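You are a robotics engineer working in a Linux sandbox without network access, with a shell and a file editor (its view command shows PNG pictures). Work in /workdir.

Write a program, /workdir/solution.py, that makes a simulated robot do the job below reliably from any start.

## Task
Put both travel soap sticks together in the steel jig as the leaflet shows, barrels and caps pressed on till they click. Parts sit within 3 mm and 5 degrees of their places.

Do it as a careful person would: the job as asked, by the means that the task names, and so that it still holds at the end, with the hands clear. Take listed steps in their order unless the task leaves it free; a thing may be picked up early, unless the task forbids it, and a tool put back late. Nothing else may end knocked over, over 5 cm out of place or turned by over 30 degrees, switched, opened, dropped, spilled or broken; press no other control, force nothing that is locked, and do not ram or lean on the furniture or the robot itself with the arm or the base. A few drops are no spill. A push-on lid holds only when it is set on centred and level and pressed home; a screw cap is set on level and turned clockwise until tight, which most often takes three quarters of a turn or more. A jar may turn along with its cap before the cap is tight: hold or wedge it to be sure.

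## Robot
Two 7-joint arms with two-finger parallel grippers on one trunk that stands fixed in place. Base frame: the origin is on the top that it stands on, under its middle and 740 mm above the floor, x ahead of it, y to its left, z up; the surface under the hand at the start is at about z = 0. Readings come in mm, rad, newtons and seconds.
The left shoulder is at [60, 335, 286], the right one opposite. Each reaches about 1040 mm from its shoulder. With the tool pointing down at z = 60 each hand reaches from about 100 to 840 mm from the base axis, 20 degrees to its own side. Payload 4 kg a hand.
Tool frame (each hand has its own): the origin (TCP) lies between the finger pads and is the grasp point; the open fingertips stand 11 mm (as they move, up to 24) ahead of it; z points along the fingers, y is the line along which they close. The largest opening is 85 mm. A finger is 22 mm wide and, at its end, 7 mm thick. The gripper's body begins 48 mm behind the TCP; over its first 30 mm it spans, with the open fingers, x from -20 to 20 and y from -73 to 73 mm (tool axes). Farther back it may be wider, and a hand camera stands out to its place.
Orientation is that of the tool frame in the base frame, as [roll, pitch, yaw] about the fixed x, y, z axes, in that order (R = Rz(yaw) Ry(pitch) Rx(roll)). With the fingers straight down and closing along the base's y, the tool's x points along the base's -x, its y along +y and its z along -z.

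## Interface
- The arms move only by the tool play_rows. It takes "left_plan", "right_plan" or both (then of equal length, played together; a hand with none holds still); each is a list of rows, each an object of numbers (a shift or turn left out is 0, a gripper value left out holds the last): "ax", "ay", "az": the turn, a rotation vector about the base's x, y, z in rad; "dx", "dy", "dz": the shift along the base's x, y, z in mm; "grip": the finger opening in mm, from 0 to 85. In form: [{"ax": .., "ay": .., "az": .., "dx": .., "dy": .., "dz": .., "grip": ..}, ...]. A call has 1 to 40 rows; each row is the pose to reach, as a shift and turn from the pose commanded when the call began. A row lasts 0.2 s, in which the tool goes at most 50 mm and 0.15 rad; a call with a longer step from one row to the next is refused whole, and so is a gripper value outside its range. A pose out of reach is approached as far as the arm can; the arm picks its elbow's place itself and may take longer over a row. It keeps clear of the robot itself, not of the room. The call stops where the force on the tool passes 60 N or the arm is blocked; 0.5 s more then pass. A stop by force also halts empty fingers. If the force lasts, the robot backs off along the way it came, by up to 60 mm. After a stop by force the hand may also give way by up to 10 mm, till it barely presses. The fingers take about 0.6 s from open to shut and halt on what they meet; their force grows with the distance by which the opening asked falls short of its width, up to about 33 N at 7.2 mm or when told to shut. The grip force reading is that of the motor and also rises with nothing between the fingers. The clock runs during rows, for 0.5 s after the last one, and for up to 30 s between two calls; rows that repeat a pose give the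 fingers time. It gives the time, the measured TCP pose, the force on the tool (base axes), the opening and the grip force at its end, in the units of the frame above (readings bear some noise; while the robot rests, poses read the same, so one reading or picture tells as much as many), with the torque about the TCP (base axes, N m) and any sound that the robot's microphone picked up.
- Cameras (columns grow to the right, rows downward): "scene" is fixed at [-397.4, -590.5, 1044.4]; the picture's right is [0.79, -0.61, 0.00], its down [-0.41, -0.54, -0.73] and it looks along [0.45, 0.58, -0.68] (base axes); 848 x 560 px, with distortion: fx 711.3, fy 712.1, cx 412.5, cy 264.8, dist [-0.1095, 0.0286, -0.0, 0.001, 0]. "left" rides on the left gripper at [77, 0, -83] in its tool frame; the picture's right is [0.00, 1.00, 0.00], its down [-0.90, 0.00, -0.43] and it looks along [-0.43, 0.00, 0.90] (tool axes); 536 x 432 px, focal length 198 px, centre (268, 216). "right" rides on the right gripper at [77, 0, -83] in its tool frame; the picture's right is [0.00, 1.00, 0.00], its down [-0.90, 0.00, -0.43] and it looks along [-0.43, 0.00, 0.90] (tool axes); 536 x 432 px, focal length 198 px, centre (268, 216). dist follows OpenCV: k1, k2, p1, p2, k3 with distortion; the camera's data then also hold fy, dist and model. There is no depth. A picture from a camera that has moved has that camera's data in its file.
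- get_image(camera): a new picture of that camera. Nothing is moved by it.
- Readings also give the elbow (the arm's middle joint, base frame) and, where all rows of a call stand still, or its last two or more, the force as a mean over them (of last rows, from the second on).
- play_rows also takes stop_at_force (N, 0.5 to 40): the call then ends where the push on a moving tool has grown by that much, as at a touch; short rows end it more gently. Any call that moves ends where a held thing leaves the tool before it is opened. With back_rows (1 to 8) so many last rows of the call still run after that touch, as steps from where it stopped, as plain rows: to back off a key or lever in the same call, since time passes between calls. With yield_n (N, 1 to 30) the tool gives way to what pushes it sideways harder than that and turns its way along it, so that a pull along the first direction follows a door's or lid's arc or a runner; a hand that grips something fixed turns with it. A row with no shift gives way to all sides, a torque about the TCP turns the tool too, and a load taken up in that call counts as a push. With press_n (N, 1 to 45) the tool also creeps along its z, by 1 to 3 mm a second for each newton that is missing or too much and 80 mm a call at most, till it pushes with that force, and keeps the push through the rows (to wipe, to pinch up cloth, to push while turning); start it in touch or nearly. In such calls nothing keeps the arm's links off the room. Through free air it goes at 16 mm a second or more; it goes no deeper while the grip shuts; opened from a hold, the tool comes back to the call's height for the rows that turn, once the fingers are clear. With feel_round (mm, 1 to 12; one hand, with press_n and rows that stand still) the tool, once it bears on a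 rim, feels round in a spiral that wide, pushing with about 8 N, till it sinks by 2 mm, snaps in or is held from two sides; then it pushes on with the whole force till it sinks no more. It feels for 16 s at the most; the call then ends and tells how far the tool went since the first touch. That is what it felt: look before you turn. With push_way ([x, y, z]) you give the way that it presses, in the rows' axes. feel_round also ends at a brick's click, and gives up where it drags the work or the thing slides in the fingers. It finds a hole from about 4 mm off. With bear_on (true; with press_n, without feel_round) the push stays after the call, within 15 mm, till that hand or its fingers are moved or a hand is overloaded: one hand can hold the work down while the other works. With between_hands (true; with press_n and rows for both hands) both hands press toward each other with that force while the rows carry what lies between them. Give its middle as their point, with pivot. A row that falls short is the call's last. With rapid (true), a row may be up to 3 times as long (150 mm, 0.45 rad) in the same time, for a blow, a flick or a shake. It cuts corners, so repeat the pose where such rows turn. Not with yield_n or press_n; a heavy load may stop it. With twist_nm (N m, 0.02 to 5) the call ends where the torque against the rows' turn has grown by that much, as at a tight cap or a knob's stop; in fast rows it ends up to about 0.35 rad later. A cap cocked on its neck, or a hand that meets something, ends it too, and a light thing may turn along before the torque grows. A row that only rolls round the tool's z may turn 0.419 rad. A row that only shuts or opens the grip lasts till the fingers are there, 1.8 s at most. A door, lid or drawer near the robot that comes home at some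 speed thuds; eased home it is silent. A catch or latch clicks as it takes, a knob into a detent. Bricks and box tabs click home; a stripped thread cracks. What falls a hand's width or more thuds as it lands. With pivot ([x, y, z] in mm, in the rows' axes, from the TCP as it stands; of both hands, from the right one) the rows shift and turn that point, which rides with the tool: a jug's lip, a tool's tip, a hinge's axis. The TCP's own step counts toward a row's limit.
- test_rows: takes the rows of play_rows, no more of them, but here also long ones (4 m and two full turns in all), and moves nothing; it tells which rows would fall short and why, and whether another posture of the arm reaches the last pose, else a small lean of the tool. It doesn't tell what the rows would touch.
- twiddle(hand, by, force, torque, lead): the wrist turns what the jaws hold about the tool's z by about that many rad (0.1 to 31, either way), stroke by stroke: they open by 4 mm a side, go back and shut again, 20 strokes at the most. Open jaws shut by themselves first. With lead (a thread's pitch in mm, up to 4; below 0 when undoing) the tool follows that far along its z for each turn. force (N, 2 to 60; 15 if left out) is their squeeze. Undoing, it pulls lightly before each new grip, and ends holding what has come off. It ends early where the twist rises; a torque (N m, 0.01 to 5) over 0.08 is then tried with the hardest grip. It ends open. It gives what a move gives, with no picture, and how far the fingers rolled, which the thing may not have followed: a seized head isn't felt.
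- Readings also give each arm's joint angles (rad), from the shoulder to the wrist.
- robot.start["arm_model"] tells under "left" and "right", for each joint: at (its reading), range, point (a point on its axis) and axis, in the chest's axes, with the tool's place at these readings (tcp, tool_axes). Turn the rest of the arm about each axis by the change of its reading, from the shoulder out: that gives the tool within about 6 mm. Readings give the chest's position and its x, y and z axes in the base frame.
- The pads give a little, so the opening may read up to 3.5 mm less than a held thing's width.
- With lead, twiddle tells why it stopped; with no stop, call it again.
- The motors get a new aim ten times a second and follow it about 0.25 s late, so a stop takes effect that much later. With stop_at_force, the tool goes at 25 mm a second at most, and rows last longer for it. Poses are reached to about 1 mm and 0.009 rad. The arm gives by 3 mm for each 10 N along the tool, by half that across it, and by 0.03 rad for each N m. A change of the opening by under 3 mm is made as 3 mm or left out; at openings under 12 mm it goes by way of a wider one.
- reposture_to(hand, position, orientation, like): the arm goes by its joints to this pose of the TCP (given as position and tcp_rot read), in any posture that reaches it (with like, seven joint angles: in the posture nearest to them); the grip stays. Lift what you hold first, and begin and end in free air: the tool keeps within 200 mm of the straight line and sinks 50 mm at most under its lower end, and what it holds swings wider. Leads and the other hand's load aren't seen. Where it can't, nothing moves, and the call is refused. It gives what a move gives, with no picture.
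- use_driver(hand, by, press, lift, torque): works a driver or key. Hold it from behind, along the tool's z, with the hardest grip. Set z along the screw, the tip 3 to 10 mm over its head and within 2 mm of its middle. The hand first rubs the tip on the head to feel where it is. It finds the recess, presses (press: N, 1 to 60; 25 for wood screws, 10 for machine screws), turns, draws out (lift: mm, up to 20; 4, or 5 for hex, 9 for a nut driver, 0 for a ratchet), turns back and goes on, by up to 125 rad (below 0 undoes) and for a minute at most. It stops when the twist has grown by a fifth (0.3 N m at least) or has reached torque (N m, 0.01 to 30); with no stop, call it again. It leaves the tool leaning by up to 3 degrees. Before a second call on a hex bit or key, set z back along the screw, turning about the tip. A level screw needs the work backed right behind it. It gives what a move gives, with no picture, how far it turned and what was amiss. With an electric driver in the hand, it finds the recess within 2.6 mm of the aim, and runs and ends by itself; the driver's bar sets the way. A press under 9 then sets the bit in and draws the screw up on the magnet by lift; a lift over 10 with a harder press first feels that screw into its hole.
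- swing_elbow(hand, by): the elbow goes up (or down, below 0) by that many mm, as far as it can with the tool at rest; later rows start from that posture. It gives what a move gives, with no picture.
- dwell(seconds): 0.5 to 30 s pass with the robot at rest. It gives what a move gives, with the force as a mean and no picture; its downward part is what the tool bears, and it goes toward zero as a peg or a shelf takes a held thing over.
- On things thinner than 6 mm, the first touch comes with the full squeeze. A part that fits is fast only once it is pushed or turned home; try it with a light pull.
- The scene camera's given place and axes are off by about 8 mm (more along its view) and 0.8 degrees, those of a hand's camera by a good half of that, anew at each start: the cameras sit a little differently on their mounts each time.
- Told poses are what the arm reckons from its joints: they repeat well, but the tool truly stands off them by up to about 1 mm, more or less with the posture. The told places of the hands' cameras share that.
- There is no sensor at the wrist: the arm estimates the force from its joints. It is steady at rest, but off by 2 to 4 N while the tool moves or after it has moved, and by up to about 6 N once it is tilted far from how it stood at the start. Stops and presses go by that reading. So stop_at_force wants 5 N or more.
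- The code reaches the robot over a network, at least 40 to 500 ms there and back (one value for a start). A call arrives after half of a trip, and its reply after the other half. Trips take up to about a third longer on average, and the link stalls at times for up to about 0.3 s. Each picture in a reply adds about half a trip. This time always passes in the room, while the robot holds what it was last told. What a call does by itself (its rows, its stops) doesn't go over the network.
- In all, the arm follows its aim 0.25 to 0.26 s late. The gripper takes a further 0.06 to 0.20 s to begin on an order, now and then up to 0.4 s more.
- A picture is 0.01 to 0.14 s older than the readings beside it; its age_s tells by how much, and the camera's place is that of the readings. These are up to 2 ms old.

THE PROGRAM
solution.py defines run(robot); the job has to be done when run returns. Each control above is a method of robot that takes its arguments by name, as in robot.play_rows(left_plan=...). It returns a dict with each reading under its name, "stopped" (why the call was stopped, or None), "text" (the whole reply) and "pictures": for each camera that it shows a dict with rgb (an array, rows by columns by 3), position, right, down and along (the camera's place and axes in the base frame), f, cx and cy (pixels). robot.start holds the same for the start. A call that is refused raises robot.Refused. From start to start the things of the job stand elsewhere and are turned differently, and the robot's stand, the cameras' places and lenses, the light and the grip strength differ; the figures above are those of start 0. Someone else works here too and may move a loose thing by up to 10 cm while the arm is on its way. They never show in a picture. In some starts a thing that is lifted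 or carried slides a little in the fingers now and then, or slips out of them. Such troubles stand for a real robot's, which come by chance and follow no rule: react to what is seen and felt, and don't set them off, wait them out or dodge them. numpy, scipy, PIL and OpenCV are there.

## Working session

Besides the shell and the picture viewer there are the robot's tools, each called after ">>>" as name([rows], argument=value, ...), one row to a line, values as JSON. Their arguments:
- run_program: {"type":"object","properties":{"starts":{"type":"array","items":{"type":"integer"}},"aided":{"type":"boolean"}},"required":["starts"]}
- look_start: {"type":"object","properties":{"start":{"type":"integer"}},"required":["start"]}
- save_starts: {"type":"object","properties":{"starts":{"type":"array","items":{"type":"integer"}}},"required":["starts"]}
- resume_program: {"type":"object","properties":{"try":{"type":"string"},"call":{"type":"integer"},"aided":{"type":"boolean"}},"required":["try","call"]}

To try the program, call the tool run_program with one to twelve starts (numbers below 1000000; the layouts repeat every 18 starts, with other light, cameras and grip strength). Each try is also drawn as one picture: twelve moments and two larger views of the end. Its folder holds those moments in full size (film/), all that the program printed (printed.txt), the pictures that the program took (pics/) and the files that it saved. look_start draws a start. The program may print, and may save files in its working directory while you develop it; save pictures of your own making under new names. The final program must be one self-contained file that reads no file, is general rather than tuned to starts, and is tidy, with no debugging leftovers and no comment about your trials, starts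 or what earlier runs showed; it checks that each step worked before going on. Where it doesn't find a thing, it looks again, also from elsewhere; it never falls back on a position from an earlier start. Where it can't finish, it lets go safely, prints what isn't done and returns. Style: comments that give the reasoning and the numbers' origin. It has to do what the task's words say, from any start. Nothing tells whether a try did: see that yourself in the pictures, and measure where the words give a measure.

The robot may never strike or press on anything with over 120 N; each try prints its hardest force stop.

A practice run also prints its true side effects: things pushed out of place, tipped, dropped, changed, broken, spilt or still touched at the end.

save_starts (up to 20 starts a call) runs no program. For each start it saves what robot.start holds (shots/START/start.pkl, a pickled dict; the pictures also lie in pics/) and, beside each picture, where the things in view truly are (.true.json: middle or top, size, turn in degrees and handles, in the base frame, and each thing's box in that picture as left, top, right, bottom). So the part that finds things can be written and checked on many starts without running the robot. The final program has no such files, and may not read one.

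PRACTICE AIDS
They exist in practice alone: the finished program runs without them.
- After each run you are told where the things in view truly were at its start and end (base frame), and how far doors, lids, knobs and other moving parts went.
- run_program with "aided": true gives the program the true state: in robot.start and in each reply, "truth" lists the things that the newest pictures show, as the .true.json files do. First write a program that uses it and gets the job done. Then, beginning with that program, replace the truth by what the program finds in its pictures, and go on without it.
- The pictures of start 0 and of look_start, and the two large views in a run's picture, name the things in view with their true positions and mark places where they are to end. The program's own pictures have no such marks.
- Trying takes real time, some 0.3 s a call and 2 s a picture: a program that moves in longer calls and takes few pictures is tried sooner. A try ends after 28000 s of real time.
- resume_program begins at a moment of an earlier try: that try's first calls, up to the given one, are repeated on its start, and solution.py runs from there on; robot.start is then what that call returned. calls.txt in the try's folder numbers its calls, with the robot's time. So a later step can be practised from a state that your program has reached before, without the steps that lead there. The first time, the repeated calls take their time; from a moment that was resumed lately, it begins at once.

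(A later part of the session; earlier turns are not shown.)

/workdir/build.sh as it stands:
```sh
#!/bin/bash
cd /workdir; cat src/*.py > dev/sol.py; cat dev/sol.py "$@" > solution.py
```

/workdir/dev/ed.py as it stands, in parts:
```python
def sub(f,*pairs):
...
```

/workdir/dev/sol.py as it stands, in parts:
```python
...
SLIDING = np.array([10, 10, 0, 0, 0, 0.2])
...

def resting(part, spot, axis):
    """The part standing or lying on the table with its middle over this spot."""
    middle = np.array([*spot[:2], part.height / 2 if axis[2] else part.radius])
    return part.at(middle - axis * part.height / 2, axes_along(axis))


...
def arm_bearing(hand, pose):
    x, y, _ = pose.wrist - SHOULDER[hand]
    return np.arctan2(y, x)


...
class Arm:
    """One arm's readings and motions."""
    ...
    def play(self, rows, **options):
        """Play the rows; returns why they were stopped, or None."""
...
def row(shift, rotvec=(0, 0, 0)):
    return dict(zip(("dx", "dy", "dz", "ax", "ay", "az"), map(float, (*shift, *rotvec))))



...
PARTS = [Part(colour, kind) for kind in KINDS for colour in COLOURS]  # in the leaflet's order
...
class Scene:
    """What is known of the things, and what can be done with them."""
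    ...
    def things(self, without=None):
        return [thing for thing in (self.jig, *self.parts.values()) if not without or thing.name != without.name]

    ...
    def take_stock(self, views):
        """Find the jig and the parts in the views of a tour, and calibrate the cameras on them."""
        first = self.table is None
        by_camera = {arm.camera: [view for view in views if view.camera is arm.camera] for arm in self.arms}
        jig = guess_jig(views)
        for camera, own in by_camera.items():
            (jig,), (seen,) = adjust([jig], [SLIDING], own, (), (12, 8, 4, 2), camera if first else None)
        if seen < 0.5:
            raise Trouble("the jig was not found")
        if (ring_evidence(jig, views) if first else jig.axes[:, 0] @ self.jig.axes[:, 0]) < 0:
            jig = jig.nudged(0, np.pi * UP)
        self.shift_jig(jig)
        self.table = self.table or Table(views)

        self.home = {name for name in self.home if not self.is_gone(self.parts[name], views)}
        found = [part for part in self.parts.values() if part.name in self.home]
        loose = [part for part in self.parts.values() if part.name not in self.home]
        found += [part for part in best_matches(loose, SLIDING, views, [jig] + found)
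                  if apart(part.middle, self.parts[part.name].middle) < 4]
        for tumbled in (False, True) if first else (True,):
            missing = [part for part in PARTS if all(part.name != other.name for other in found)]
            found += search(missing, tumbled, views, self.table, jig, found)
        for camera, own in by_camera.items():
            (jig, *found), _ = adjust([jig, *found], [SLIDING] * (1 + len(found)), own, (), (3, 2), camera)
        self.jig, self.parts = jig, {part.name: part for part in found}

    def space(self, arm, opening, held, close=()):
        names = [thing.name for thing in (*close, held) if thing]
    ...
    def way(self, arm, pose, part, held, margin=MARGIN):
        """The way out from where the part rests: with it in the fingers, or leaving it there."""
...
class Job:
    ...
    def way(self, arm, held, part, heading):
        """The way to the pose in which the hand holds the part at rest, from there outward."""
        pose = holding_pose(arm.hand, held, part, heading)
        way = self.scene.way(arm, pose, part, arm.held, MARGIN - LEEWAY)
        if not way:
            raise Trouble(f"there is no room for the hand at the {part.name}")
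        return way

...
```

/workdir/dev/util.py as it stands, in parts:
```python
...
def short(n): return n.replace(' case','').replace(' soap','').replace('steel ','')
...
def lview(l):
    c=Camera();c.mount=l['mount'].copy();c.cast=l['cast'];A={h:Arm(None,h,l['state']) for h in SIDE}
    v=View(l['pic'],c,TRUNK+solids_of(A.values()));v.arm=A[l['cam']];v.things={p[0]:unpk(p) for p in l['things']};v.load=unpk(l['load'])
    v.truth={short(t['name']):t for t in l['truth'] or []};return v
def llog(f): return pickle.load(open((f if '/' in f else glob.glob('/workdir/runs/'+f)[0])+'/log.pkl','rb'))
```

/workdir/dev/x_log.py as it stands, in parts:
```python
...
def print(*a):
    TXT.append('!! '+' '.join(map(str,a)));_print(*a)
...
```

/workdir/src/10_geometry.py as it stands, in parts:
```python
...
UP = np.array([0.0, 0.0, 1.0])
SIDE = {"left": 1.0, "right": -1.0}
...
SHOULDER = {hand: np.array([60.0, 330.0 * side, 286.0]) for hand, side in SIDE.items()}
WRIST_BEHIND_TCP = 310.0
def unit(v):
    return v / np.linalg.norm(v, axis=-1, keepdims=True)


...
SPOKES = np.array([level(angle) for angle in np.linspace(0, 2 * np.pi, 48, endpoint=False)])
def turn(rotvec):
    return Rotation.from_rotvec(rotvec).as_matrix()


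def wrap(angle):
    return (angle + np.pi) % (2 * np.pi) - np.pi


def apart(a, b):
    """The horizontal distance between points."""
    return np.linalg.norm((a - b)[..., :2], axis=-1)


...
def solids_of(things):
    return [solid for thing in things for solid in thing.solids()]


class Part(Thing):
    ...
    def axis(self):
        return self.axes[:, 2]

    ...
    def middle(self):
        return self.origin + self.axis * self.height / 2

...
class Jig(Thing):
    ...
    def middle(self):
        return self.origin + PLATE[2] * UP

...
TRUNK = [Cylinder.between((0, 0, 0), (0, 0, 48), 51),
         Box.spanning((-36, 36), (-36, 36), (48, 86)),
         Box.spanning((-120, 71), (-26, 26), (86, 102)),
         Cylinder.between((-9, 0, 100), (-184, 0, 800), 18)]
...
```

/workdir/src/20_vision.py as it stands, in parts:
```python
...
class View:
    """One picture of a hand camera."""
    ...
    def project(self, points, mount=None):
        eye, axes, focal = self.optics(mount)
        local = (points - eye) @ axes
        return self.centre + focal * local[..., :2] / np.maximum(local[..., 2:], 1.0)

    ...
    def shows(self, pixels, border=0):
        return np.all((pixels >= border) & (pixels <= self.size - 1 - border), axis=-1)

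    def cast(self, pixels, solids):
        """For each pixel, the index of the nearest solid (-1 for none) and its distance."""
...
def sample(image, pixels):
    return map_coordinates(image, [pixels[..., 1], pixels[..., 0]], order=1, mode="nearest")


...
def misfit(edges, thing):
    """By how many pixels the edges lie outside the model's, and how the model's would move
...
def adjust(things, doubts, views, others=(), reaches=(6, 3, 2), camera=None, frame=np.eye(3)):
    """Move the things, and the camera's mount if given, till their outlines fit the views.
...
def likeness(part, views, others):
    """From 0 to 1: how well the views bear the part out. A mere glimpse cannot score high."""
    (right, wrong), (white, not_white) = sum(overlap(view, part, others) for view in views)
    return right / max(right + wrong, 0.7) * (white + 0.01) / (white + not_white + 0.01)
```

```bash
cd /workdir && cat dev/ed.py dev/x_log.py dev/x_tumble.py dev/util.py dev/show.py dev/plan.py dev/surv.py; ls runs
```

```text
def sub(f,*pairs):
    import glob
    p=glob.glob('/workdir/src/'+f+'*')[0] if '/' not in f else f;s=open(p).read()
    for pr in pairs:
        if len(pr)==2:
            a,b=pr;assert a in s,a;s=s.replace(a,b)
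        else:
            a,e,b=pr;i=s.index(a);j=s.index(e,i+1) if e else len(s);s=s[:i]+b+s[j:]
    open(p,'w').write(s)

import pickle,traceback
np.set_printoptions(suppress=True,precision=1,linewidth=200)
LOG=[];TXT=[];TRUTH={}
def _short(n): return n.replace(' case','').replace(' soap','').replace('steel ','')
class Rec:
    def __init__(s,r): s.r=r;s.start=r.start;s.Refused=r.Refused;s.n=0
    def __getattr__(s,name):
        def f(**k):
            r=getattr(s.r,name)(**k);s.n+=1
            if name=='get_image':
                s.last=r
                for t in r.get('truth') or []: TRUTH[_short(t['name'])]=t
            else:
                ex=[l for l in r['text'].split('\n') if l.startswith('heard') or 'fall short' in l or 'fell short' in l]
                if ex or (r.get('stopped') and 'as much as' not in r['stopped']): TXT.append('  #%d %s %s %s'%(s.n,name,r.get('stopped'),[e[:170] for e in ex]))
            return r
        return f
class DevJob(Job):
    def look(s,arm):
        v=Job.look(s,arm);r=s.robot.last
        pk=lambda t:(t.name,t.origin,t.axes)
        LOG.append(dict(cam=arm.hand,n=s.robot.n,pic=r['pictures'][arm.hand],truth=r.get('truth'),mount=arm.camera.mount.copy(),cast=arm.camera.cast,
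            things=[pk(t) for t in s.scene.things() if t],load=pk(arm.load) if arm.held else None,
            state={k:v for k,v in arm.readings.items() if k not in('pictures','truth','text','arm_model')}))
        return v
    def note(s,tag,*a):
        if tag=='move':
            m=a[0];t='MOVE %s %s tilt %.0f pick %.0f place %.0f goal %s %s'%(m.held.name,m.arm.hand,np.degrees(np.arctan2(m.held.axis[0],-m.held.axis[2])),np.degrees(m.pick),np.degrees(m.place),m.goal.origin,m.goal.axis)
        elif isinstance(a[0],Thing):
            f,o,seen=a;T=TRUTH.get(f.name);t='  %s %s d%s lean %.1f seen %.2f'%(tag,f.name,f.origin-o.origin,np.degrees(np.arccos(min(1,f.axes[2,2]))),seen)
            if T: t+=' err%s tilt %s'%(f.middle-T['centre'],T.get('tilt'))
        else: t='  %s %s'%(tag,' '.join(str(np.round(x,1)) if not isinstance(x,(bool,str)) else str(x) for x in a))
        TXT.append('[%d/%d]'%(s.robot.n,len(LOG)-1)+t)
_print=print
def print(*a):
    TXT.append('!! '+' '.join(map(str,a)));_print(*a)
def run(robot):
    try: DevJob(Rec(robot)).work()
    except Exception: print(traceback.format_exc()[-400:])
    pickle.dump(LOG,open('log.pkl','wb'));open('notes.txt','w').write('\n'.join(TXT)+'\n')

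def _work(s):
    s.get_ready();s.survey(STATIONS);sc=s.scene
    for n,stages in [('green cap',[1]),('purple cap',[1,0]),('green foot',[1,0]),('purple barrel',[1,0]),('green barrel',[1]),('green stick',[1])]:
        try:
          for st in stages:
            p=sc.parts[n]
            for a in s.arms:a.grip(open_for(p))
            m=next(filter(None,(sc.move(p,g) for g in sc.stopovers(p,ATTITUDES[st]) if st==stages[-1] or next(filter(None,(sc.move(g,h) for h in sc.stopovers(g,ATTITUDES[0]))),None))),None)
            if not m: print('none',n,st);break
            s.make(m)
        except Trouble as t:
            print(t);s.free_hands(p);s.survey(STATIONS)
    print('call',s.robot.n)
    s.survey(STATIONS+FURTHER_STATIONS)
DevJob.work=_work
import sys,pickle,glob,numpy as np,cv2
sys.path.insert(0,'/workdir/dev')
import sol; from sol import *; from mont import mont
np.set_printoptions(suppress=True,precision=2,linewidth=200)
def short(n): return n.replace(' case','').replace(' soap','').replace('steel ','')
def things_of(truth):
    T={}
    for t in truth:
        n=short(t['name']);c=np.array(t['centre'])
        if n=='jig':T[n]=Jig([c[0],c[1],0],turn([0,0,np.radians(t['yaw'])]))
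        elif n.split()[0] in COLOURS: T[n]=Part(*n.split()).at([c[0],c[1],t['foot_top_z'][0]])
    return T
def view_of(l,mount):
    s=l['state'];h=l['cam'];p=np.array(s[h+'_position']);R=Rotation.from_euler('xyz',s[h+'_tcp_rot']).as_matrix()
    v=View(l['pic'],mount,TRUNK+[b.placed(p,R) for b in hand_shape(s[h+'_gripper_width'])]);v.tcp=p;v.R=R;return v
def draw(view,items,centre=None,k=3,size=420):
    c=view.project(centre) if centre is not None else view.size/2
    sz=(size,size) if centre is not None else tuple(int(a) for a in view.size*k)
    M=np.array([[k,0,sz[0]/2-k*c[0]],[0,k,sz[1]/2-k*c[1]]])
    im=cv2.warpAffine(view.rgb.clip(0,255).astype('u1'),M,sz,flags=cv2.INTER_CUBIC)
    for e,t in items:
        for P,col in((e.pixels,(255,255,0)),(view.project(t.origin+e.local@t.axes.T),(255,0,0))):
            for q in P@M[:,:2].T+M[:,2]: cv2.circle(im,(int(round(q[0])),int(round(q[1]))),1,col,-1)
    return im
def unpk(p):
    if p is None: return None
    n,o,a=p
    return Jig(o,a) if n=='jig' else Part(*n.split()).at(o,a)
def lview(l):
    c=Camera();c.mount=l['mount'].copy();c.cast=l['cast'];A={h:Arm(None,h,l['state']) for h in SIDE}
    v=View(l['pic'],c,TRUNK+solids_of(A.values()));v.arm=A[l['cam']];v.things={p[0]:unpk(p) for p in l['things']};v.load=unpk(l['load'])
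    v.truth={short(t['name']):t for t in l['truth'] or []};return v
def llog(f): return pickle.load(open((f if '/' in f else glob.glob('/workdir/runs/'+f)[0])+'/log.pkl','rb'))
from util import *
L=llog(sys.argv[1]);ims=[]
for a in sys.argv[2:]:
    i,n,k=a.split(':');n=n.replace('_',' ');v=lview(L[int(i)]);t=v.things.get(n) or v.load
    oth=[o for o in [*v.things.values(),v.load] if o and o is not t]
    ims.append(draw(v,[(e,t) for e in find_edges([v],t,oth,3)],t.middle,float(k),400))
mont(ims,'v.png',4)
from util import *
import time,json
class FakeRobot:
    class Refused(Exception):pass
    def test_rows(s,**k): return dict(text='ok')
def load(f):
    L=pickle.load(open(f+'/log.pkl','rb'));cams={h:Camera() for h in SIDE};V=[];TT={}
    for l in L:
        A={h:Arm(None,h,l['state']) for h in SIDE}
        V.append(View(l['pic'],cams[l['cam']],TRUNK+[s for a in A.values() for s in a.solids()]));TT.update(things_of(l['truth']))
    rd={**{k:v for k,v in L[0]['state'].items() if k.startswith('right')},**{k:v for k,v in L[-1]['state'].items() if k.startswith('left')}}
    S=Scene([Arm(FakeRobot(),h,rd) for h in SIDE]);S.table=Table(V);S.jig=TT.pop('jig');S.parts=TT
    return S
if __name__=='__main__':
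  for f in sys.argv[1:]:
    S=load(f);out=[];t0=time.time()
    for k in KINDS:
        for c in COLOURS:
            n=c+' '+k
            for i in range(3):
                m=S.plan(S.parts[n])
                if not m: out.append(n+' NONE');S.parts[n]=S.seat(S.parts[n]);break
                out.append('%s%s:%s%.0f(%.0f,%.0f)'%(c[0],k[0],m.arm.hand[0].upper(),np.degrees(np.arctan2(m.held.axis[0],-m.held.axis[2])),np.degrees(m.pick),np.degrees(m.place)))
                S.parts[n]=m.goal
                if m.goal.origin[2]>5:break
                out[-1]+='*'
    print(f[5:],' '.join(out),round(time.time()-t0),flush=True)
from util import *
import time
ims=[]
for f in sys.argv[1:]:
    L=pickle.load(open(f+'/log.pkl','rb'));cams={h:Camera() for h in SIDE};t0=time.time()
    V=[];TT={}
    for l in L:
        A={h:Arm(None,h,l['state']) for h in SIDE}
        V.append(View(l['pic'],cams[l['cam']],TRUNK+[s for a in A.values() for s in a.solids()]));TT.update(things_of(l['truth']))
    jig=guess_jig(V)
    for c in cams.values():
        (j,),seen=adjust([jig],[SLIDING_AND_TURNING],[v for v in V if v.camera is c],(),(12,8,4,2),c)
    jig=j;ev=ring_evidence(jig,V);print(f,jig.origin-TT['jig'].origin,np.array(seen),round(ev*100*jig.axes[:,0]@TT['jig'].axes[:,0],1))
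    table=Table(V)
    out=[]
    for k in KINDS:
      for c in COLOURS:
        p=Part(c,k);G=resting_guesses(p,UP,V,table,jig);sc=np.array([likeness(g,V,[jig]) for g in G]);d=np.array([np.linalg.norm(g.origin-TT[p.name].origin) for g in G])
        i=np.argmax(np.where(d<25,sc,-1));j=np.argmax(np.where(d>=25,sc,-1));r=[]
        for g in (G[i],G[j]):
            (g,),(se,)=adjust([g],[SLIDING],V,[jig],(6,3,2));r+=[likeness(g,V,[jig]),se]
        out.append('%s%s d%.0f %.2f>%.2f/%.2f|%.2f>%.2f/%.2f'%(c[0],k[0],d[i],sc[i],r[0],r[1],sc[j],r[2],r[3]))
    print('  '.join(out),round(time.time()-t0))
    im=np.dstack([table.heights*.9,np.minimum(table.inland,255),0*table.heights]).astype('u1')[::-1,::-1];ims.append(im)
mont(ims,'v.png',4)
002_start0
003_start2
005_start17
006_start17
007_start17
008_start17
009_start0
009_start14
009_start15
009_start5
010_start1
010_start10
010_start16
010_start17
010_start2
010_start26
010_start3
010_start4
010_start6
010_start7
011_start2
012_start0
012_start1
012_start16
012_start2
013_start0
```

```bash
cd /workdir && cat > /tmp/e.py <<'EOF'
import sys;sys.path.insert(0,'dev')
from ed import sub
sub('10',
('''    def nudged(self, shift, rotvec):
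        """Shifted, and turned about its middle."""
        spin = turn(rotvec)
''','''    def effective(self, rotvecs):
        """That share of a turn which makes a difference."""
        return rotvecs

    def nudged(self, shift, rotvec):
        """Shifted, and turned about its middle."""
        spin = turn(self.effective(rotvec))
'''),
('''        return self.origin + self.axis * self.height / 2

''','''        return self.origin + self.axis * self.height / 2

    def effective(self, rotvecs):
        return rotvecs - (rotvecs @ self.axis)[..., None] * self.axis

    def flipped(self):
        """End for end in the same place."""
        return self.nudged(0, np.pi * self.axes[:, 0])

'''))
sub('20',
('''np.stack([pull, np.cross(points - thing.middle, pull)], 1)
''','''np.stack([pull, thing.effective(np.cross(points - thing.middle, pull))], 1)


def share_seen(edges, thing):
    """How much of the expected outline was found where the model has it, to 0.6 px and 0.4 mm."""
    fits = [misfit(edge, thing) for edge in edges if edge.expected]
    found = sum(np.sum(np.abs(error) < 0.6 + 0.4 * np.linalg.norm(by_thing[:, 0], axis=1))
                for error, _, by_thing in fits)
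    return found / max(sum(edge.expected for edge in edges), 1)
'''),
('''    seen = [sum(np.sum(np.abs(misfit''','''

def overlap''','''    return things, [share_seen(own, thing) for thing, own in zip(things, edges)]
'''))
sub('40',
('''    def rows(self, poses):''','''    def play(''','''    def rows(self, poses):
        position, axes = self.position, self.axes
        rows, last = [], np.zeros(3)
        for pose in poses:
            rotvec = Rotation.from_matrix(pose.axes @ axes.T).as_rotvec()
            if np.linalg.norm(rotvec - last) > np.pi:  # past a half turn it has to count on
                rotvec -= 2 * np.pi * unit(rotvec)
            rows.append(row(pose.position - position, rotvec))
            last = rotvec
        return rows

'''))
EOF
python3 /tmp/e.py; ./build.sh dev/x_log.py
cat > dev/surv.py <<'EOF'
from util import *
import time
def views_of(L,cams):
    V=[];TT={}
    for l in L:
        A={h:Arm(None,h,l['state']) for h in SIDE}
        V.append(View(l['pic'],cams[l['cam']],TRUNK+solids_of(A.values())));TT.update({short(t['name']):t for t in l['truth'] or []})
    return V,TT
def scene_of(L):
    arms=[Arm(None,h,L[0]['state']) for h in SIDE];S=Scene(arms);V,TT=views_of(L,{a.hand:a.camera for a in arms});return S,V,TT
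def report(S,V,TT):
    out=[]
    for p in [S.jig]+PARTS:
        f=S.parts.get(p.name) if p.name!='jig' else p
        if not f: out.append(p.name+' MISSING');continue
        e=np.linalg.norm((f.middle-TT[p.name]['centre'])[:2]) if p.name in TT else -1
        if p.name=='jig': out.append('jig %.1f %.1f'%(e,np.degrees(wrap(np.arctan2(f.axes[1,0],f.axes[0,0])-np.radians(TT['jig']['yaw'])))));continue
        _,(se,)=adjust([f],[SLIDING],V,S.things(f),(2,))
        out.append('%s%s %.1f %.2f/%.2f%s'%(p.colour[0],p.kind[0],e,likeness(f,V,S.things(f)),se,'' if f.axis[2]>.99 else ' z%.1f'%f.axis[2]))
    return ' | '.join(out)
if __name__=='__main__':
  for f in sys.argv[1:]:
    S,V,TT=scene_of(llog(f)[:10]);t0=time.time()
    try: S.take_stock(V)
    except Trouble as t: print(f,t);continue
    print(f[5:],round(time.time()-t0),report(S,V,TT),flush=True)
EOF
export OMP_NUM_THREADS=1 OPENBLAS_NUM_THREADS=1
(python3 dev/surv.py runs/009* runs/012* > /tmp/a.txt &  python3 dev/surv.py runs/010* > /tmp/b.txt; wait); cat /tmp/a.txt /tmp/b.txt
```

```text
009_start0 10 jig 0.5 0.1 | gf 0.5 0.87/0.93 | pf 2.3 0.93/0.96 | gb 0.4 0.78/0.95 | pb 0.2 0.82/0.87 | gs 0.5 0.92/0.93 | ps 0.5 0.90/0.92 | gc 0.5 0.89/0.97 | pc 0.5 0.90/1.00
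009_start14 14 jig 1.5 -0.1 | gf 0.8 0.88/0.93 | pf 1.8 0.91/0.87 | gb 1.9 0.73/0.86 | pb 1.9 0.75/0.86 | gs 1.2 0.91/0.85 | ps 2.4 0.85/0.87 | gc 2.3 0.90/0.75 | pc 1.7 0.91/0.81
009_start15 11 jig 0.4 -0.4 | gf 0.5 0.91/0.91 | pf 0.6 0.91/0.92 | gb 0.4 0.77/0.81 | pb 1.1 0.85/0.94 | gs 0.6 0.80/0.85 | ps 0.3 0.86/0.89 | gc 0.3 0.90/0.93 | pc 0.8 0.94/0.95
009_start5 9 jig 0.5 0.1 | gf 1.4 0.90/0.92 | pf 0.5 0.91/0.86 | gb 0.4 0.74/0.95 | pb 1.1 0.74/0.94 | gs 1.1 0.90/0.95 | ps 0.6 0.84/0.82 | gc 0.4 0.89/0.94 | pc 1.0 0.93/0.99
012_start0 8 jig 0.7 0.1 | gf 0.6 0.87/0.93 | pf 2.0 0.92/0.98 | gb 0.3 0.78/0.94 | pb 0.5 0.82/0.84 | gs 0.8 0.92/0.92 | ps 0.3 0.88/0.91 | gc 0.8 0.87/0.98 | pc 0.5 0.90/0.98
012_start1 10 jig 1.4 0.4 | gf 1.0 0.91/0.90 | pf 0.3 0.92/0.91 | gb 0.6 0.73/0.75 | pb 0.5 0.65/0.75 | gs 0.3 0.90/0.91 | ps 1.1 0.85/0.77 | gc 0.2 0.90/0.91 | pc 0.3 0.91/0.87
012_start16 8 jig 2.9 0.7 | gf 2.3 0.90/0.94 | pf 3.9 0.87/0.81 | gb 4.1 0.74/0.77 | pb 1.6 0.78/0.85 | gs 1.5 0.95/0.94 | ps 3.3 0.87/0.84 | gc 1.1 0.91/1.00 | pc 2.1 0.91/0.96
012_start2 11 jig 0.8 -0.2 | gf 1.3 0.89/0.97 | pf 1.4 0.90/0.86 | gb 1.6 0.75/0.90 | pb 0.3 0.85/0.92 | gs 0.4 0.92/0.98 | ps 0.9 0.88/0.81 | gc 2.1 0.88/0.82 | pc 0.4 0.89/0.95
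010_start1 11 jig 1.1 0.3 | gf 1.0 0.90/0.90 | pf 0.0 0.91/0.87 | gb 0.5 0.75/0.89 | pb 0.4 0.66/0.76 | gs 0.2 0.89/0.88 | ps 1.0 0.84/0.70 | gc 0.2 0.90/0.96 | pc 0.4 0.91/0.86
010_start10 11 jig 0.9 -0.1 | gf 0.5 0.88/0.94 | pf 0.3 0.92/0.93 | gb 1.1 0.82/0.94 | pb 0.2 0.81/0.74 | gs 1.3 0.93/0.99 | ps 1.0 0.87/0.91 | gc 0.6 0.90/0.96 | pc 1.0 0.93/0.96
010_start16 10 jig 2.6 0.6 | gf 2.2 0.90/0.92 | pf 3.7 0.87/0.83 | gb 3.6 0.77/0.80 | pb 1.4 0.79/0.85 | gs 1.4 0.95/0.97 | ps 3.0 0.87/0.84 | gc 1.0 0.90/0.99 | pc 1.9 0.91/0.97
010_start17 11 jig 1.3 -0.6 | gf 2.5 0.87/0.89 | pf 2.2 0.89/0.75 | gb 2.2 0.74/0.94 | pb 2.1 0.72/0.83 | gs 2.3 0.90/0.87 | ps 2.5 0.84/0.70 | gc 3.7 0.88/0.71 | pc 2.7 0.92/0.96
010_start2 10 jig 0.9 -0.2 | gf 1.2 0.88/0.95 | pf 1.3 0.89/0.86 | gb 1.7 0.74/0.85 | pb 0.5 0.83/0.90 | gs 0.3 0.92/0.95 | ps 0.9 0.88/0.76 | gc 2.0 0.88/0.80 | pc 0.2 0.90/0.94
010_start26 9 jig 1.0 0.1 | gf 1.4 0.87/0.78 | pf 0.6 0.91/0.81 | gb 1.1 0.72/0.87 | pb 1.2 0.70/0.87 | gs 0.8 0.89/0.84 | ps 1.5 0.88/0.78 | gc 0.7 0.90/0.89 | pc 1.4 0.92/0.82
010_start3 8 jig 1.9 -0.7 | gf 1.5 0.89/0.92 | pf 1.6 0.91/0.88 | gb 2.4 0.68/0.82 | pb 1.7 0.73/0.73 | gs 0.9 0.92/0.94 | ps 2.7 0.83/0.79 | gc 1.0 0.90/0.92 | pc 0.7 0.91/0.89
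010_start4 9 jig 1.0 -0.0 | gf 0.4 0.89/0.96 | pf 0.4 0.94/0.93 | gb 0.7 0.81/0.96 | pb 0.6 0.81/0.94 | gs 0.7 0.93/0.99 | ps 1.8 0.86/0.86 | gc 0.7 0.91/1.00 | pc 0.5 0.94/0.99
010_start6 8 jig 1.4 -0.3 | gf 3.0 0.90/0.92 | pf 0.9 0.92/0.96 | gb 1.2 0.82/0.97 | pb 3.2 0.80/0.89 | gs 2.2 0.93/0.99 | ps 1.4 0.88/0.89 | gc 1.1 0.91/0.98 | pc 2.2 0.90/0.94
010_start7 9 jig 1.1 0.2 | gf 1.2 0.90/0.96 | pf 1.0 0.95/0.99 | gb 1.4 0.82/0.99 | pb 1.4 0.81/0.81 | gs 0.5 0.92/0.87 | ps 1.5 0.89/0.91 | gc 1.1 0.91/0.99 | pc 0.7 0.92/0.88
```

```bash
cd /workdir && cat > /tmp/e.py <<'EOF'
import sys;sys.path.insert(0,'dev')
from ed import sub
sub('30',
('''def resting(part, spot, axis):''','''def right_way_round(part, views, others):
    """A cap's and a stick's outline is all but the same either way round.

    A stick may be taken either way. A cap's open end looks a third as bright as its rim, its
    closed end at least as bright."""
    if part.kind == "stick":
        return part.flipped() if part.axis[2] < -0.5 else part
    votes = 0.0
    for view, end in product(views, (-1, 1) if part.kind == "cap" else ()):
        centre = part.middle + end * part.axis * part.height / 2
        points = centre + np.array([r * SPOKES for r in (part.radius / 2, part.radius - 1.3)]) @ part.axes.T
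        pixels, far = view.project(points), np.linalg.norm(view.eye - centre)
        facing = end * part.axis @ (view.eye - centre) / far
        clear = view.shows(pixels) & (view.cast(pixels, solids_of(others) + view.screens)[1] > far)
        if facing > 0.3 and clear.mean() > 0.7:
            inner, rim = np.median(sample(view.rgb.mean(2), pixels)[:, clear.all(0)], axis=1)
            votes += end * np.sign(inner - 0.65 * rim) * facing / far ** 2
    return part.flipped() if votes < 0 else part


def resting(part, spot, axis):'''))
sub('60',
('''        self.jig, self.parts = jig, {part.name: part for part in found}
''','''        self.jig, self.parts = jig, {part.name: part for part in found}
        self.parts = {part.name: right_way_round(part, views, self.things(part)) for part in found}
'''))
EOF
python3 /tmp/e.py; ./build.sh dev/x_log.py
cat > dev/t.py <<'EOF'
from surv import *
def ratios(part,views,others):
    o=[]
    for view, end in product(views, (-1, 1)):
        centre = part.middle + end * part.axis * part.height / 2
        points = centre + np.array([r * SPOKES for r in (part.radius / 2, part.radius - 1.3)]) @ part.axes.T
        pixels, far = view.project(points), np.linalg.norm(view.eye - centre)
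        facing = end * part.axis @ (view.eye - centre) / far
        clear = view.shows(pixels) & (view.cast(pixels, solids_of(others) + view.screens)[1] > far)
        if facing > 0.3 and clear.mean() > 0.7:
            inner, rim = np.median(sample(view.rgb.mean(2), pixels)[:, clear.all(0)], axis=1)
            o.append('%+d f%.1f d%.0f r%.2f'%(end,facing,far,inner/rim))
    return o
L=llog('013_start0');print(len(L))
S,V,TT=scene_of(L[:10]);S.take_stock(V)
for n in('green cap','purple cap'):print(n,ratios(S.parts[n],V,S.things(S.parts[n])))
for sel in (L[73:],):
    V,TT=views_of(sel,{a.hand:a.camera for a in S.arms});t0=time.time();S.take_stock(V);print(round(time.time()-t0),report(S,V,TT))
    print({n:(t.get('tilt'),np.round(t['centre'])) for n,t in TT.items() if t.get('tilt')})
    for n in('green cap','purple cap'):print(n,S.parts[n].axis,ratios(S.parts[n],V,S.things(S.parts[n])))
for i in (26,27):
    v=lview(L[i]);p=v.things.get('green cap');
    if p: print(p.axis,ratios(p,[v],[t for t in v.things.values() if t is not p]))
EOF
export OMP_NUM_THREADS=1 OPENBLAS_NUM_THREADS=1; python3 dev/t.py
```

```text
99
green cap ['+1 f1.0 d352 r1.12', '+1 f0.8 d410 r1.04', '+1 f0.8 d430 r1.09', '+1 f1.0 d355 r1.15']
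purple cap ['+1 f0.9 d287 r1.25', '+1 f0.9 d357 r1.24', '+1 f0.7 d489 r1.20', '+1 f0.9 d290 r1.33', '+1 f0.9 d361 r1.22', '+1 f0.7 d495 r1.25']
120 jig 0.2 0.0 | gf 0.2 0.87/0.92 z-1.0 | pf 1.0 0.91/0.97 | gb 0.9 0.80/0.97 z0.0 | pb 0.3 0.80/0.89 | gs 0.6 0.91/0.92 | ps 0.3 0.88/0.89 | gc 0.4 0.88/0.97 | pc 0.9 0.89/0.72 z-1.0
{'green foot': (180, array([ 160., -200.,   12.])), 'purple cap': (180, array([ 280., -249.,   20.])), 'green barrel': (90, array([292.,  68.,  18.]))}
green cap [0. 0. 1.] ['+1 f1.0 d360 r1.30', '+1 f0.8 d433 r1.08', '+1 f0.7 d445 r1.05', '+1 f0.9 d367 r1.13', '+1 f1.0 d359 r1.33', '+1 f0.8 d433 r1.02', '+1 f0.7 d444 r0.99', '+1 f0.9 d368 r1.09', '+1 f0.7 d595 r1.07', '+1 f0.9 d497 r1.34', '+1 f0.9 d510 r1.04', '+1 f0.6 d696 r1.03']
purple cap [ 0.  0. -1.] ['-1 f0.6 d510 r0.37', '-1 f0.8 d337 r0.22', '-1 f0.7 d497 r0.38', '-1 f0.9 d399 r0.19', '-1 f0.9 d358 r0.25', '-1 f1.0 d357 r0.31', '-1 f0.7 d511 r0.27', '-1 f0.8 d337 r0.25', '-1 f0.7 d496 r0.41', '-1 f0.8 d566 r0.29', '-1 f0.9 d399 r0.20', '-1 f0.9 d357 r0.24', '-1 f1.0 d358 r0.25', '-1 f0.9 d499 r0.36', '-1 f0.9 d514 r0.23']
[0. 0. 1.] []
[0. 0. 1.] []
```

```bash
cd /workdir && cat > /tmp/e.py <<'EOF'
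import sys;sys.path.insert(0,'dev')
from ed import sub
sub('30',
('''def patches(view, colour):''','''    mask = cv2.morphologyEx(mask, cv2.MORPH_OPEN''','''def patches(view, colour, known):
    """The middles of the patches of this colour that no known part accounts for; pale veins in
    the soap are bridged."""
    mask = (view.maps[colour] > 0).astype(np.uint8)
    mask[mask > 0] = view.cast(np.argwhere(mask)[:, ::-1], solids_of(known))[0] < 0
'''),
('patches(view, colour)]','patches(view, colour, known)]'))
sub('40',
('''def unwound(hand, pose):''','''def wrist_bend(hand, pose):
    """The angle between forearm and tool, if the elbow is straight up."""
    reach = pose.wrist - SHOULDER[hand]
    span = np.linalg.norm(reach)
    along = (span ** 2 + FOREARM ** 2 - UPPER_ARM ** 2) / (2 * span)
    downward = unit(np.cross(reach, np.cross(reach, UP)))
    forearm = along * unit(reach) + np.sqrt(max(FOREARM ** 2 - along ** 2, 0)) * downward
    return np.arccos(unit(forearm) @ pose.axes[:, 2])


def unwound(hand, pose):'''))
sub('10',('WRIST_BEHIND_TCP = 310.0','UPPER_ARM, FOREARM, WRIST_BEHIND_TCP = 421.0, 314.0, 310.0  # from the arm model'))
sub('50',
('''        """The elbow folds till the wrist''','''    def allows''','''        """The elbow folds till the wrist is 243 mm from the shoulder, the wrist bends by 2.1 rad
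        and the last joint turns 3.05 rad each way; a wandering elbow uses up some of both. The
        wrist also keeps off the shoulder's axis and away from walls."""
        wrist, shoulder = pose.wrist, SHOULDER[self.hand]
        return (255 < np.linalg.norm(wrist - shoulder) < 715 and apart(wrist, shoulder) > 110
                and -150 < wrist[0] < 500 and -0.9 < pose.tilt < 1.2 and wrist_bend(self.hand, pose) < 1.9
                and abs(pose.heading - arm_bearing(self.hand, pose)) < 2.8)

'''))
EOF
python3 /tmp/e.py; ./build.sh dev/x_log.py
export OMP_NUM_THREADS=1 OPENBLAS_NUM_THREADS=1; (python3 dev/t.py | cut -c1-250 | sed -n 4p; python3 dev/plan.py runs/009*) > /tmp/a.txt & python3 dev/plan.py runs/010*; wait; cat /tmp/a.txt
```

```text
010_start1 gf:R0(15,15) pf:R0(60,45) gb:L-20(45,-90) pb:R0(30,30) gs:R0(30,15) ps:R0(75,45) gc:R0(60,15) pc:R0(45,45) 9
010_start10 gf:L0(-60,-60) pf:R-20(15,30) gb:R0(60,60) pb:L0(-75,-75) gs:L0(-75,-75) ps:R0(75,75) gc:R0(75,75) pc:L0(-150,-135) 8
010_start16 gf:R-10(90,225) pf:R0(90,90) gb:R-10(180,210) pb:R0(90,90) gs:L-25(-30,-15)* gs:R-10(60,-45) ps:R0(60,60) gc:L-20(30,-75) pc:R0(45,45) 10
010_start17 gf:L0(-105,-105) pf:R0(90,90) gb:L0(-75,-75) pb:R0(75,75) gs:R0(75,75) ps:R-30(-60,-60) gc:R0(75,75) pc:L0(-90,-90) 8
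010_start2 gf:R0(90,90) pf:R0(45,45) gb:R0(75,75) pb:L0(-90,-45) gs:L-30(15,15) ps:R0(60,60) gc:L0(-15,-15) pc:L0(-75,-75) 8
010_start26 gf:L0(-105,-45) pf:L0(-165,-165) gb:L0(-135,-180) pb:L0(-60,-60) gs:L0(-60,-30) ps:R0(75,75) gc:R-20(15,45) pc:L0(-75,-75) 8
010_start3 gf:L10(-75,-75) pf:R0(90,90) gb:R0(60,60) pb:L0(-75,-75) gs:L0(-90,-90) ps:R-20(-45,-15) gc:L-20(0,0) pc:L0(-150,-150) 8
010_start4 gf:L-10(-15,-15) pf:L0(-90,-90) gb:R-10(60,60) pb:L-10(15,15) gs:L0(-60,-60) ps:R0(45,45) gc:R0(75,75) pc:L0(-60,-60) 8
010_start6 gf:R-10(-30,-30) pf:L-20(15,15) gb:L0(-75,-75) pb:R-10(-45,0) gs:R0(90,90) ps:L0(-75,-75) gc:L-10(-240,-150) pc:R0(60,60) 6
010_start7 gf:L-10(-60,-60) pf:R0(105,105) gb:R0(0,-0) pb:L-10(30,30) gs:R0(0,-0) ps:R0(75,75) gc:R0(75,75) pc:L-10(45,30) 6
123 jig 0.2 0.0 | gf 0.2 0.87/0.92 z-1.0 | pf 1.0 0.91/0.97 | gb 0.9 0.80/0.97 z0.0 | pb 0.3 0.80/0.89 | gs 0.6 0.91/0.92 | ps 0.3 0.88/0.89 | gc 0.4 0.88/0.97 | pc 0.9 0.89/0.72 z-1.0
009_start0 gf:R0(45,45) pf:L-30(45,-0) gb:R0(60,60) pb:R-10(-15,15) gs:L0(-90,-90) ps:R0(60,60) gc:L-10(15,-15) pc:R-10(15,15) 6
009_start14 gf:L0(-90,-135) pf:L0(-45,-45) gb:L0(-105,-135) pb:L0(-60,-45) gs:L-20(60,30) ps:R-10(150,75) gc:L-20(-30,30) pc:L0(-75,-45) 5
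009_start15 gf:L-10(45,-0) pf:L0(-60,-60) gb:L0(-90,-15) pb:L0(-75,-75) gs:L0(-75,-30) ps:R0(75,75) gc:L0(-60,-30) pc:L0(-75,-75) 6
009_start5 gf:R-10(-45,0) pf:L-10(-120,-0) gb:R0(75,75) pb:L-10(-60,-0) gs:R0(75,75) ps:L0(-75,-0) gc:L0(-75,-75) pc:R0(60,0) 7
```

>>> run_program(starts=[1,2,3,4,5,16], aided=true)

```text
start 1: the program ran to its end; ended at 779 s after 371 calls; force stops 0; side effects: none; picture: runs/014_start1/film.png
truly, at the start (base frame, mm): steel jig middle [65.0, 173.0, 10.0], turned -177.0 degrees; purple case foot middle [339.0, 34.0, 12.0], turned -38.0 degrees; purple soap stick middle [225.0, 230.0, 35.0], turned 85.0 degrees; green case foot middle [137.0, -86.0, 12.0], turned -160.0 degrees; green soap stick middle [273.0, -217.0, 35.0], turned -89.0 degrees; purple case barrel middle [212.0, -120.0, 30.0], turned -3.0 degrees; purple case cap middle [286.0, -147.0, 20.0], turned 33.0 degrees; green case barrel middle [10.0, -213.0, 30.0], turned 173.0 degrees; green case cap middle [249.0, -26.0, 20.0], turned 170.0 degrees; soap stick leaflet middle [516.0, -78.0, 133.0], turned -85.0 degrees
truly, at the end (base frame, mm): steel jig middle [65.0, 173.0, 10.0], turned -177.0 degrees; purple case foot middle [117.0, 177.0, 26.0], turned 7.0 degrees; purple soap stick middle [118.0, 177.0, 72.0], turned 55.0 degrees; green case foot middle [13.0, 171.0, 26.0], turned -160.0 degrees; purple case barrel middle [117.0, 177.0, 61.0], turned -2.0 degrees; purple case cap middle [117.0, 177.0, 93.0], turned 32.0 degrees; green case barrel middle [13.0, 171.0, 61.0], turned 53.0 degrees; green case cap middle [13.0, 171.0, 93.0], turned 124.0 degrees
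Looking again: the purple foot is no longer where it was.
Looking again: the purple foot is not where it should be.

start 2: the program ran to its end; ended at 622 s after 304 calls; force stops 0; side effects: none; picture: runs/014_start2/film.png
truly, at the start (base frame, mm): steel jig middle [171.0, -33.0, 10.0], turned -70.0 degrees; purple case foot middle [163.0, 237.0, 12.0], turned 87.0 degrees; purple soap stick middle [292.0, -11.0, 35.0], turned -50.0 degrees; green case foot middle [90.0, 116.0, 12.0], turned 6.0 degrees; green soap stick middle [142.0, -309.0, 35.0], turned -7.0 degrees; purple case barrel middle [40.0, -95.0, 30.0], turned -11.0 degrees; purple case cap middle [170.0, -218.0, 20.0], turned 13.0 degrees; green case barrel middle [257.0, 193.0, 30.0], turned 58.0 degrees; green case cap middle [318.0, 268.0, 20.0], turned -123.0 degrees; soap stick leaflet middle [445.0, -36.0, 133.0], turned -94.0 degrees
truly, at the end (base frame, mm): steel jig middle [171.0, -33.0, 10.0], turned -70.0 degrees; purple case foot middle [153.0, 16.0, 26.0], turned 85.0 degrees; green case foot middle [189.0, -83.0, 26.0], turned 7.0 degrees; purple case barrel middle [153.0, 16.0, 61.0], turned 30.0 degrees; purple case cap middle [153.0, 16.0, 93.0], turned 13.0 degrees; green case barrel middle [189.0, -83.0, 61.0], turned 58.0 degrees; green case cap middle [189.0, -83.0, 93.0], turned -122.0 degrees
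Looking again: the purple stick is not where it should be.

start 3: the program ran to its end; ended at 938 s after 422 calls; force stops 0; side effects: none; picture: runs/014_start3/film.png
truly, at the start (base frame, mm): steel jig middle [244.0, -38.0, 10.0], turned 29.0 degrees; purple case foot middle [40.0, 110.0, 12.0], turned -84.0 degrees; purple soap stick middle [74.0, 224.0, 35.0], turned 109.0 degrees; green case foot middle [255.0, -350.0, 12.0], turned 139.0 degrees; green soap stick middle [103.0, -113.0, 35.0], turned -90.0 degrees; purple case barrel middle [260.0, -178.0, 30.0], turned 79.0 degrees; purple case cap middle [53.0, -177.0, 20.0], turned 27.0 degrees; green case barrel middle [314.0, 263.0, 30.0], turned -6.0 degrees; green case cap middle [83.0, -14.0, 20.0], turned -165.0 degrees; soap stick leaflet middle [479.0, -104.0, 133.0], turned -92.0 degrees
truly, at the end (base frame, mm): steel jig middle [244.0, -38.0, 10.0], turned 29.0 degrees; purple case foot middle [199.0, -64.0, 26.0], turned -82.0 degrees; green case foot middle [290.0, -14.0, 26.0], turned 72.0 degrees; purple case barrel middle [199.0, -64.0, 61.0], turned 89.0 degrees; purple case cap middle [199.0, -64.0, 93.0], turned 27.0 degrees; green case barrel middle [290.0, -14.0, 61.0], turned -6.0 degrees; green case cap middle [290.0, -14.0, 93.0], turned -165.0 degrees
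Looking again: the green foot is not where it should be.
Looking again: the left hand did not get where it should: out of reach.

start 4: the program ran to its end; ended at 523 s after 240 calls; force stops 0; side effects: none; picture: runs/014_start4/film.png
truly, at the start (base frame, mm): steel jig middle [198.0, -50.0, 10.0], turned -90.0 degrees; purple case foot middle [76.0, -117.0, 12.0], turned -100.0 degrees; purple soap stick middle [78.0, 162.0, 35.0], turned 63.0 degrees; green case foot middle [111.0, -19.0, 12.0], turned 123.0 degrees; green soap stick middle [323.0, -238.0, 35.0], turned -72.0 degrees; purple case barrel middle [122.0, -235.0, 30.0], turned 93.0 degrees; purple case cap middle [320.0, -31.0, 20.0], turned -178.0 degrees; green case barrel middle [71.0, 55.0, 30.0], turned -93.0 degrees; green case cap middle [233.0, 143.0, 20.0], turned 165.0 degrees; soap stick leaflet middle [489.0, -122.0, 133.0], turned -82.0 degrees
truly, at the end (base frame, mm): steel jig middle [198.0, -50.0, 10.0], turned -90.0 degrees; purple case foot middle [198.0, 2.0, 26.0], turned -101.0 degrees; green case foot middle [199.0, -102.0, 26.0], turned 122.0 degrees; purple case barrel middle [198.0, 2.0, 61.0], turned 92.0 degrees; purple case cap middle [198.0, 2.0, 93.0], turned -178.0 degrees; green case barrel middle [199.0, -102.0, 61.0], turned -95.0 degrees; green case cap middle [199.0, -102.0, 93.0], turned 164.0 degrees

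start 5: the program ran to its end; ended at 1428 s after 664 calls; force stops 0; side effects: none; picture: runs/014_start5/film.png
truly, at the start (base frame, mm): steel jig middle [102.0, 50.0, 10.0], turned 90.0 degrees; purple case foot middle [145.0, -149.0, 12.0], turned 173.0 degrees; purple soap stick middle [208.0, -315.0, 35.0], turned 125.0 degrees; green case foot middle [71.0, 210.0, 12.0], turned -129.0 degrees; green soap stick middle [19.0, 80.0, 35.0], turned 155.0 degrees; purple case barrel middle [232.0, -34.0, 30.0], turned -158.0 degrees; purple case cap middle [270.0, 171.0, 20.0], turned 16.0 degrees; green case barrel middle [252.0, -110.0, 30.0], turned 74.0 degrees; green case cap middle [219.0, -243.0, 20.0], turned -39.0 degrees
truly, at the end (base frame, mm): steel jig middle [102.0, 50.0, 10.0], turned 90.0 degrees; purple case foot middle [103.0, -2.0, 26.0], turned -67.0 degrees; purple soap stick middle [208.0, -315.0, 35.0], turned 125.0 degrees; green case foot middle [230.0, 69.0, 12.0], turned -27.0 degrees; green soap stick middle [19.0, 80.0, 35.0], turned 155.0 degrees; purple case barrel middle [258.0, -12.0, 30.0], turned -172.0 degrees; purple case cap middle [270.0, 171.0, 20.0], turned 16.0 degrees; green case barrel middle [229.0, 68.0, 51.0], turned 152.0 degrees; green case cap middle [219.0, -243.0, 20.0], turned -39.0 degrees
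Looking again: the green foot is no longer where it was.
Looking again: the green foot does not go home.
Looking again: the green barrel does not go home.
Looking again: the green foot was not found.
Looking again: no hand can get at the green foot.
Looking again: no hand can get at the green foot.
Looking again: no hand can get at the green foot.

start 16: the program ran to its end; ended at 527 s after 266 calls; force stops 0; side effects: none; picture: runs/014_start16/film.png
truly, at the start (base frame, mm): steel jig middle [106.0, 185.0, 10.0], turned 157.0 degrees; purple case foot middle [285.0, 320.0, 12.0], turned 54.0 degrees; purple soap stick middle [317.0, 139.0, 35.0], turned 86.0 degrees; green case foot middle [326.0, 56.0, 12.0], turned -106.0 degrees; green soap stick middle [74.0, -27.0, 35.0], turned 10.0 degrees; purple case barrel middle [131.0, -80.0, 30.0], turned 164.0 degrees; purple case cap middle [364.0, -26.0, 20.0], turned -16.0 degrees; green case barrel middle [352.0, 261.0, 30.0], turned 170.0 degrees; green case cap middle [246.0, 435.0, 20.0], turned -156.0 degrees; soap stick leaflet middle [524.0, 66.0, 133.0], turned -92.0 degrees
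truly, at the end (base frame, mm): steel jig middle [106.0, 185.0, 10.0], turned 157.0 degrees; purple case foot middle [153.0, 165.0, 26.0], turned 53.0 degrees; purple soap stick middle [153.0, 164.0, 72.0], turned 87.0 degrees; green case foot middle [59.0, 205.0, 26.0], turned 15.0 degrees; purple case barrel middle [153.0, 165.0, 61.0], turned 164.0 degrees; purple case cap middle [153.0, 165.0, 93.0], turned -17.0 degrees; green case barrel middle [59.0, 205.0, 61.0], turned -167.0 degrees; green case cap middle [59.0, 205.0, 93.0], turned 98.0 degrees
```

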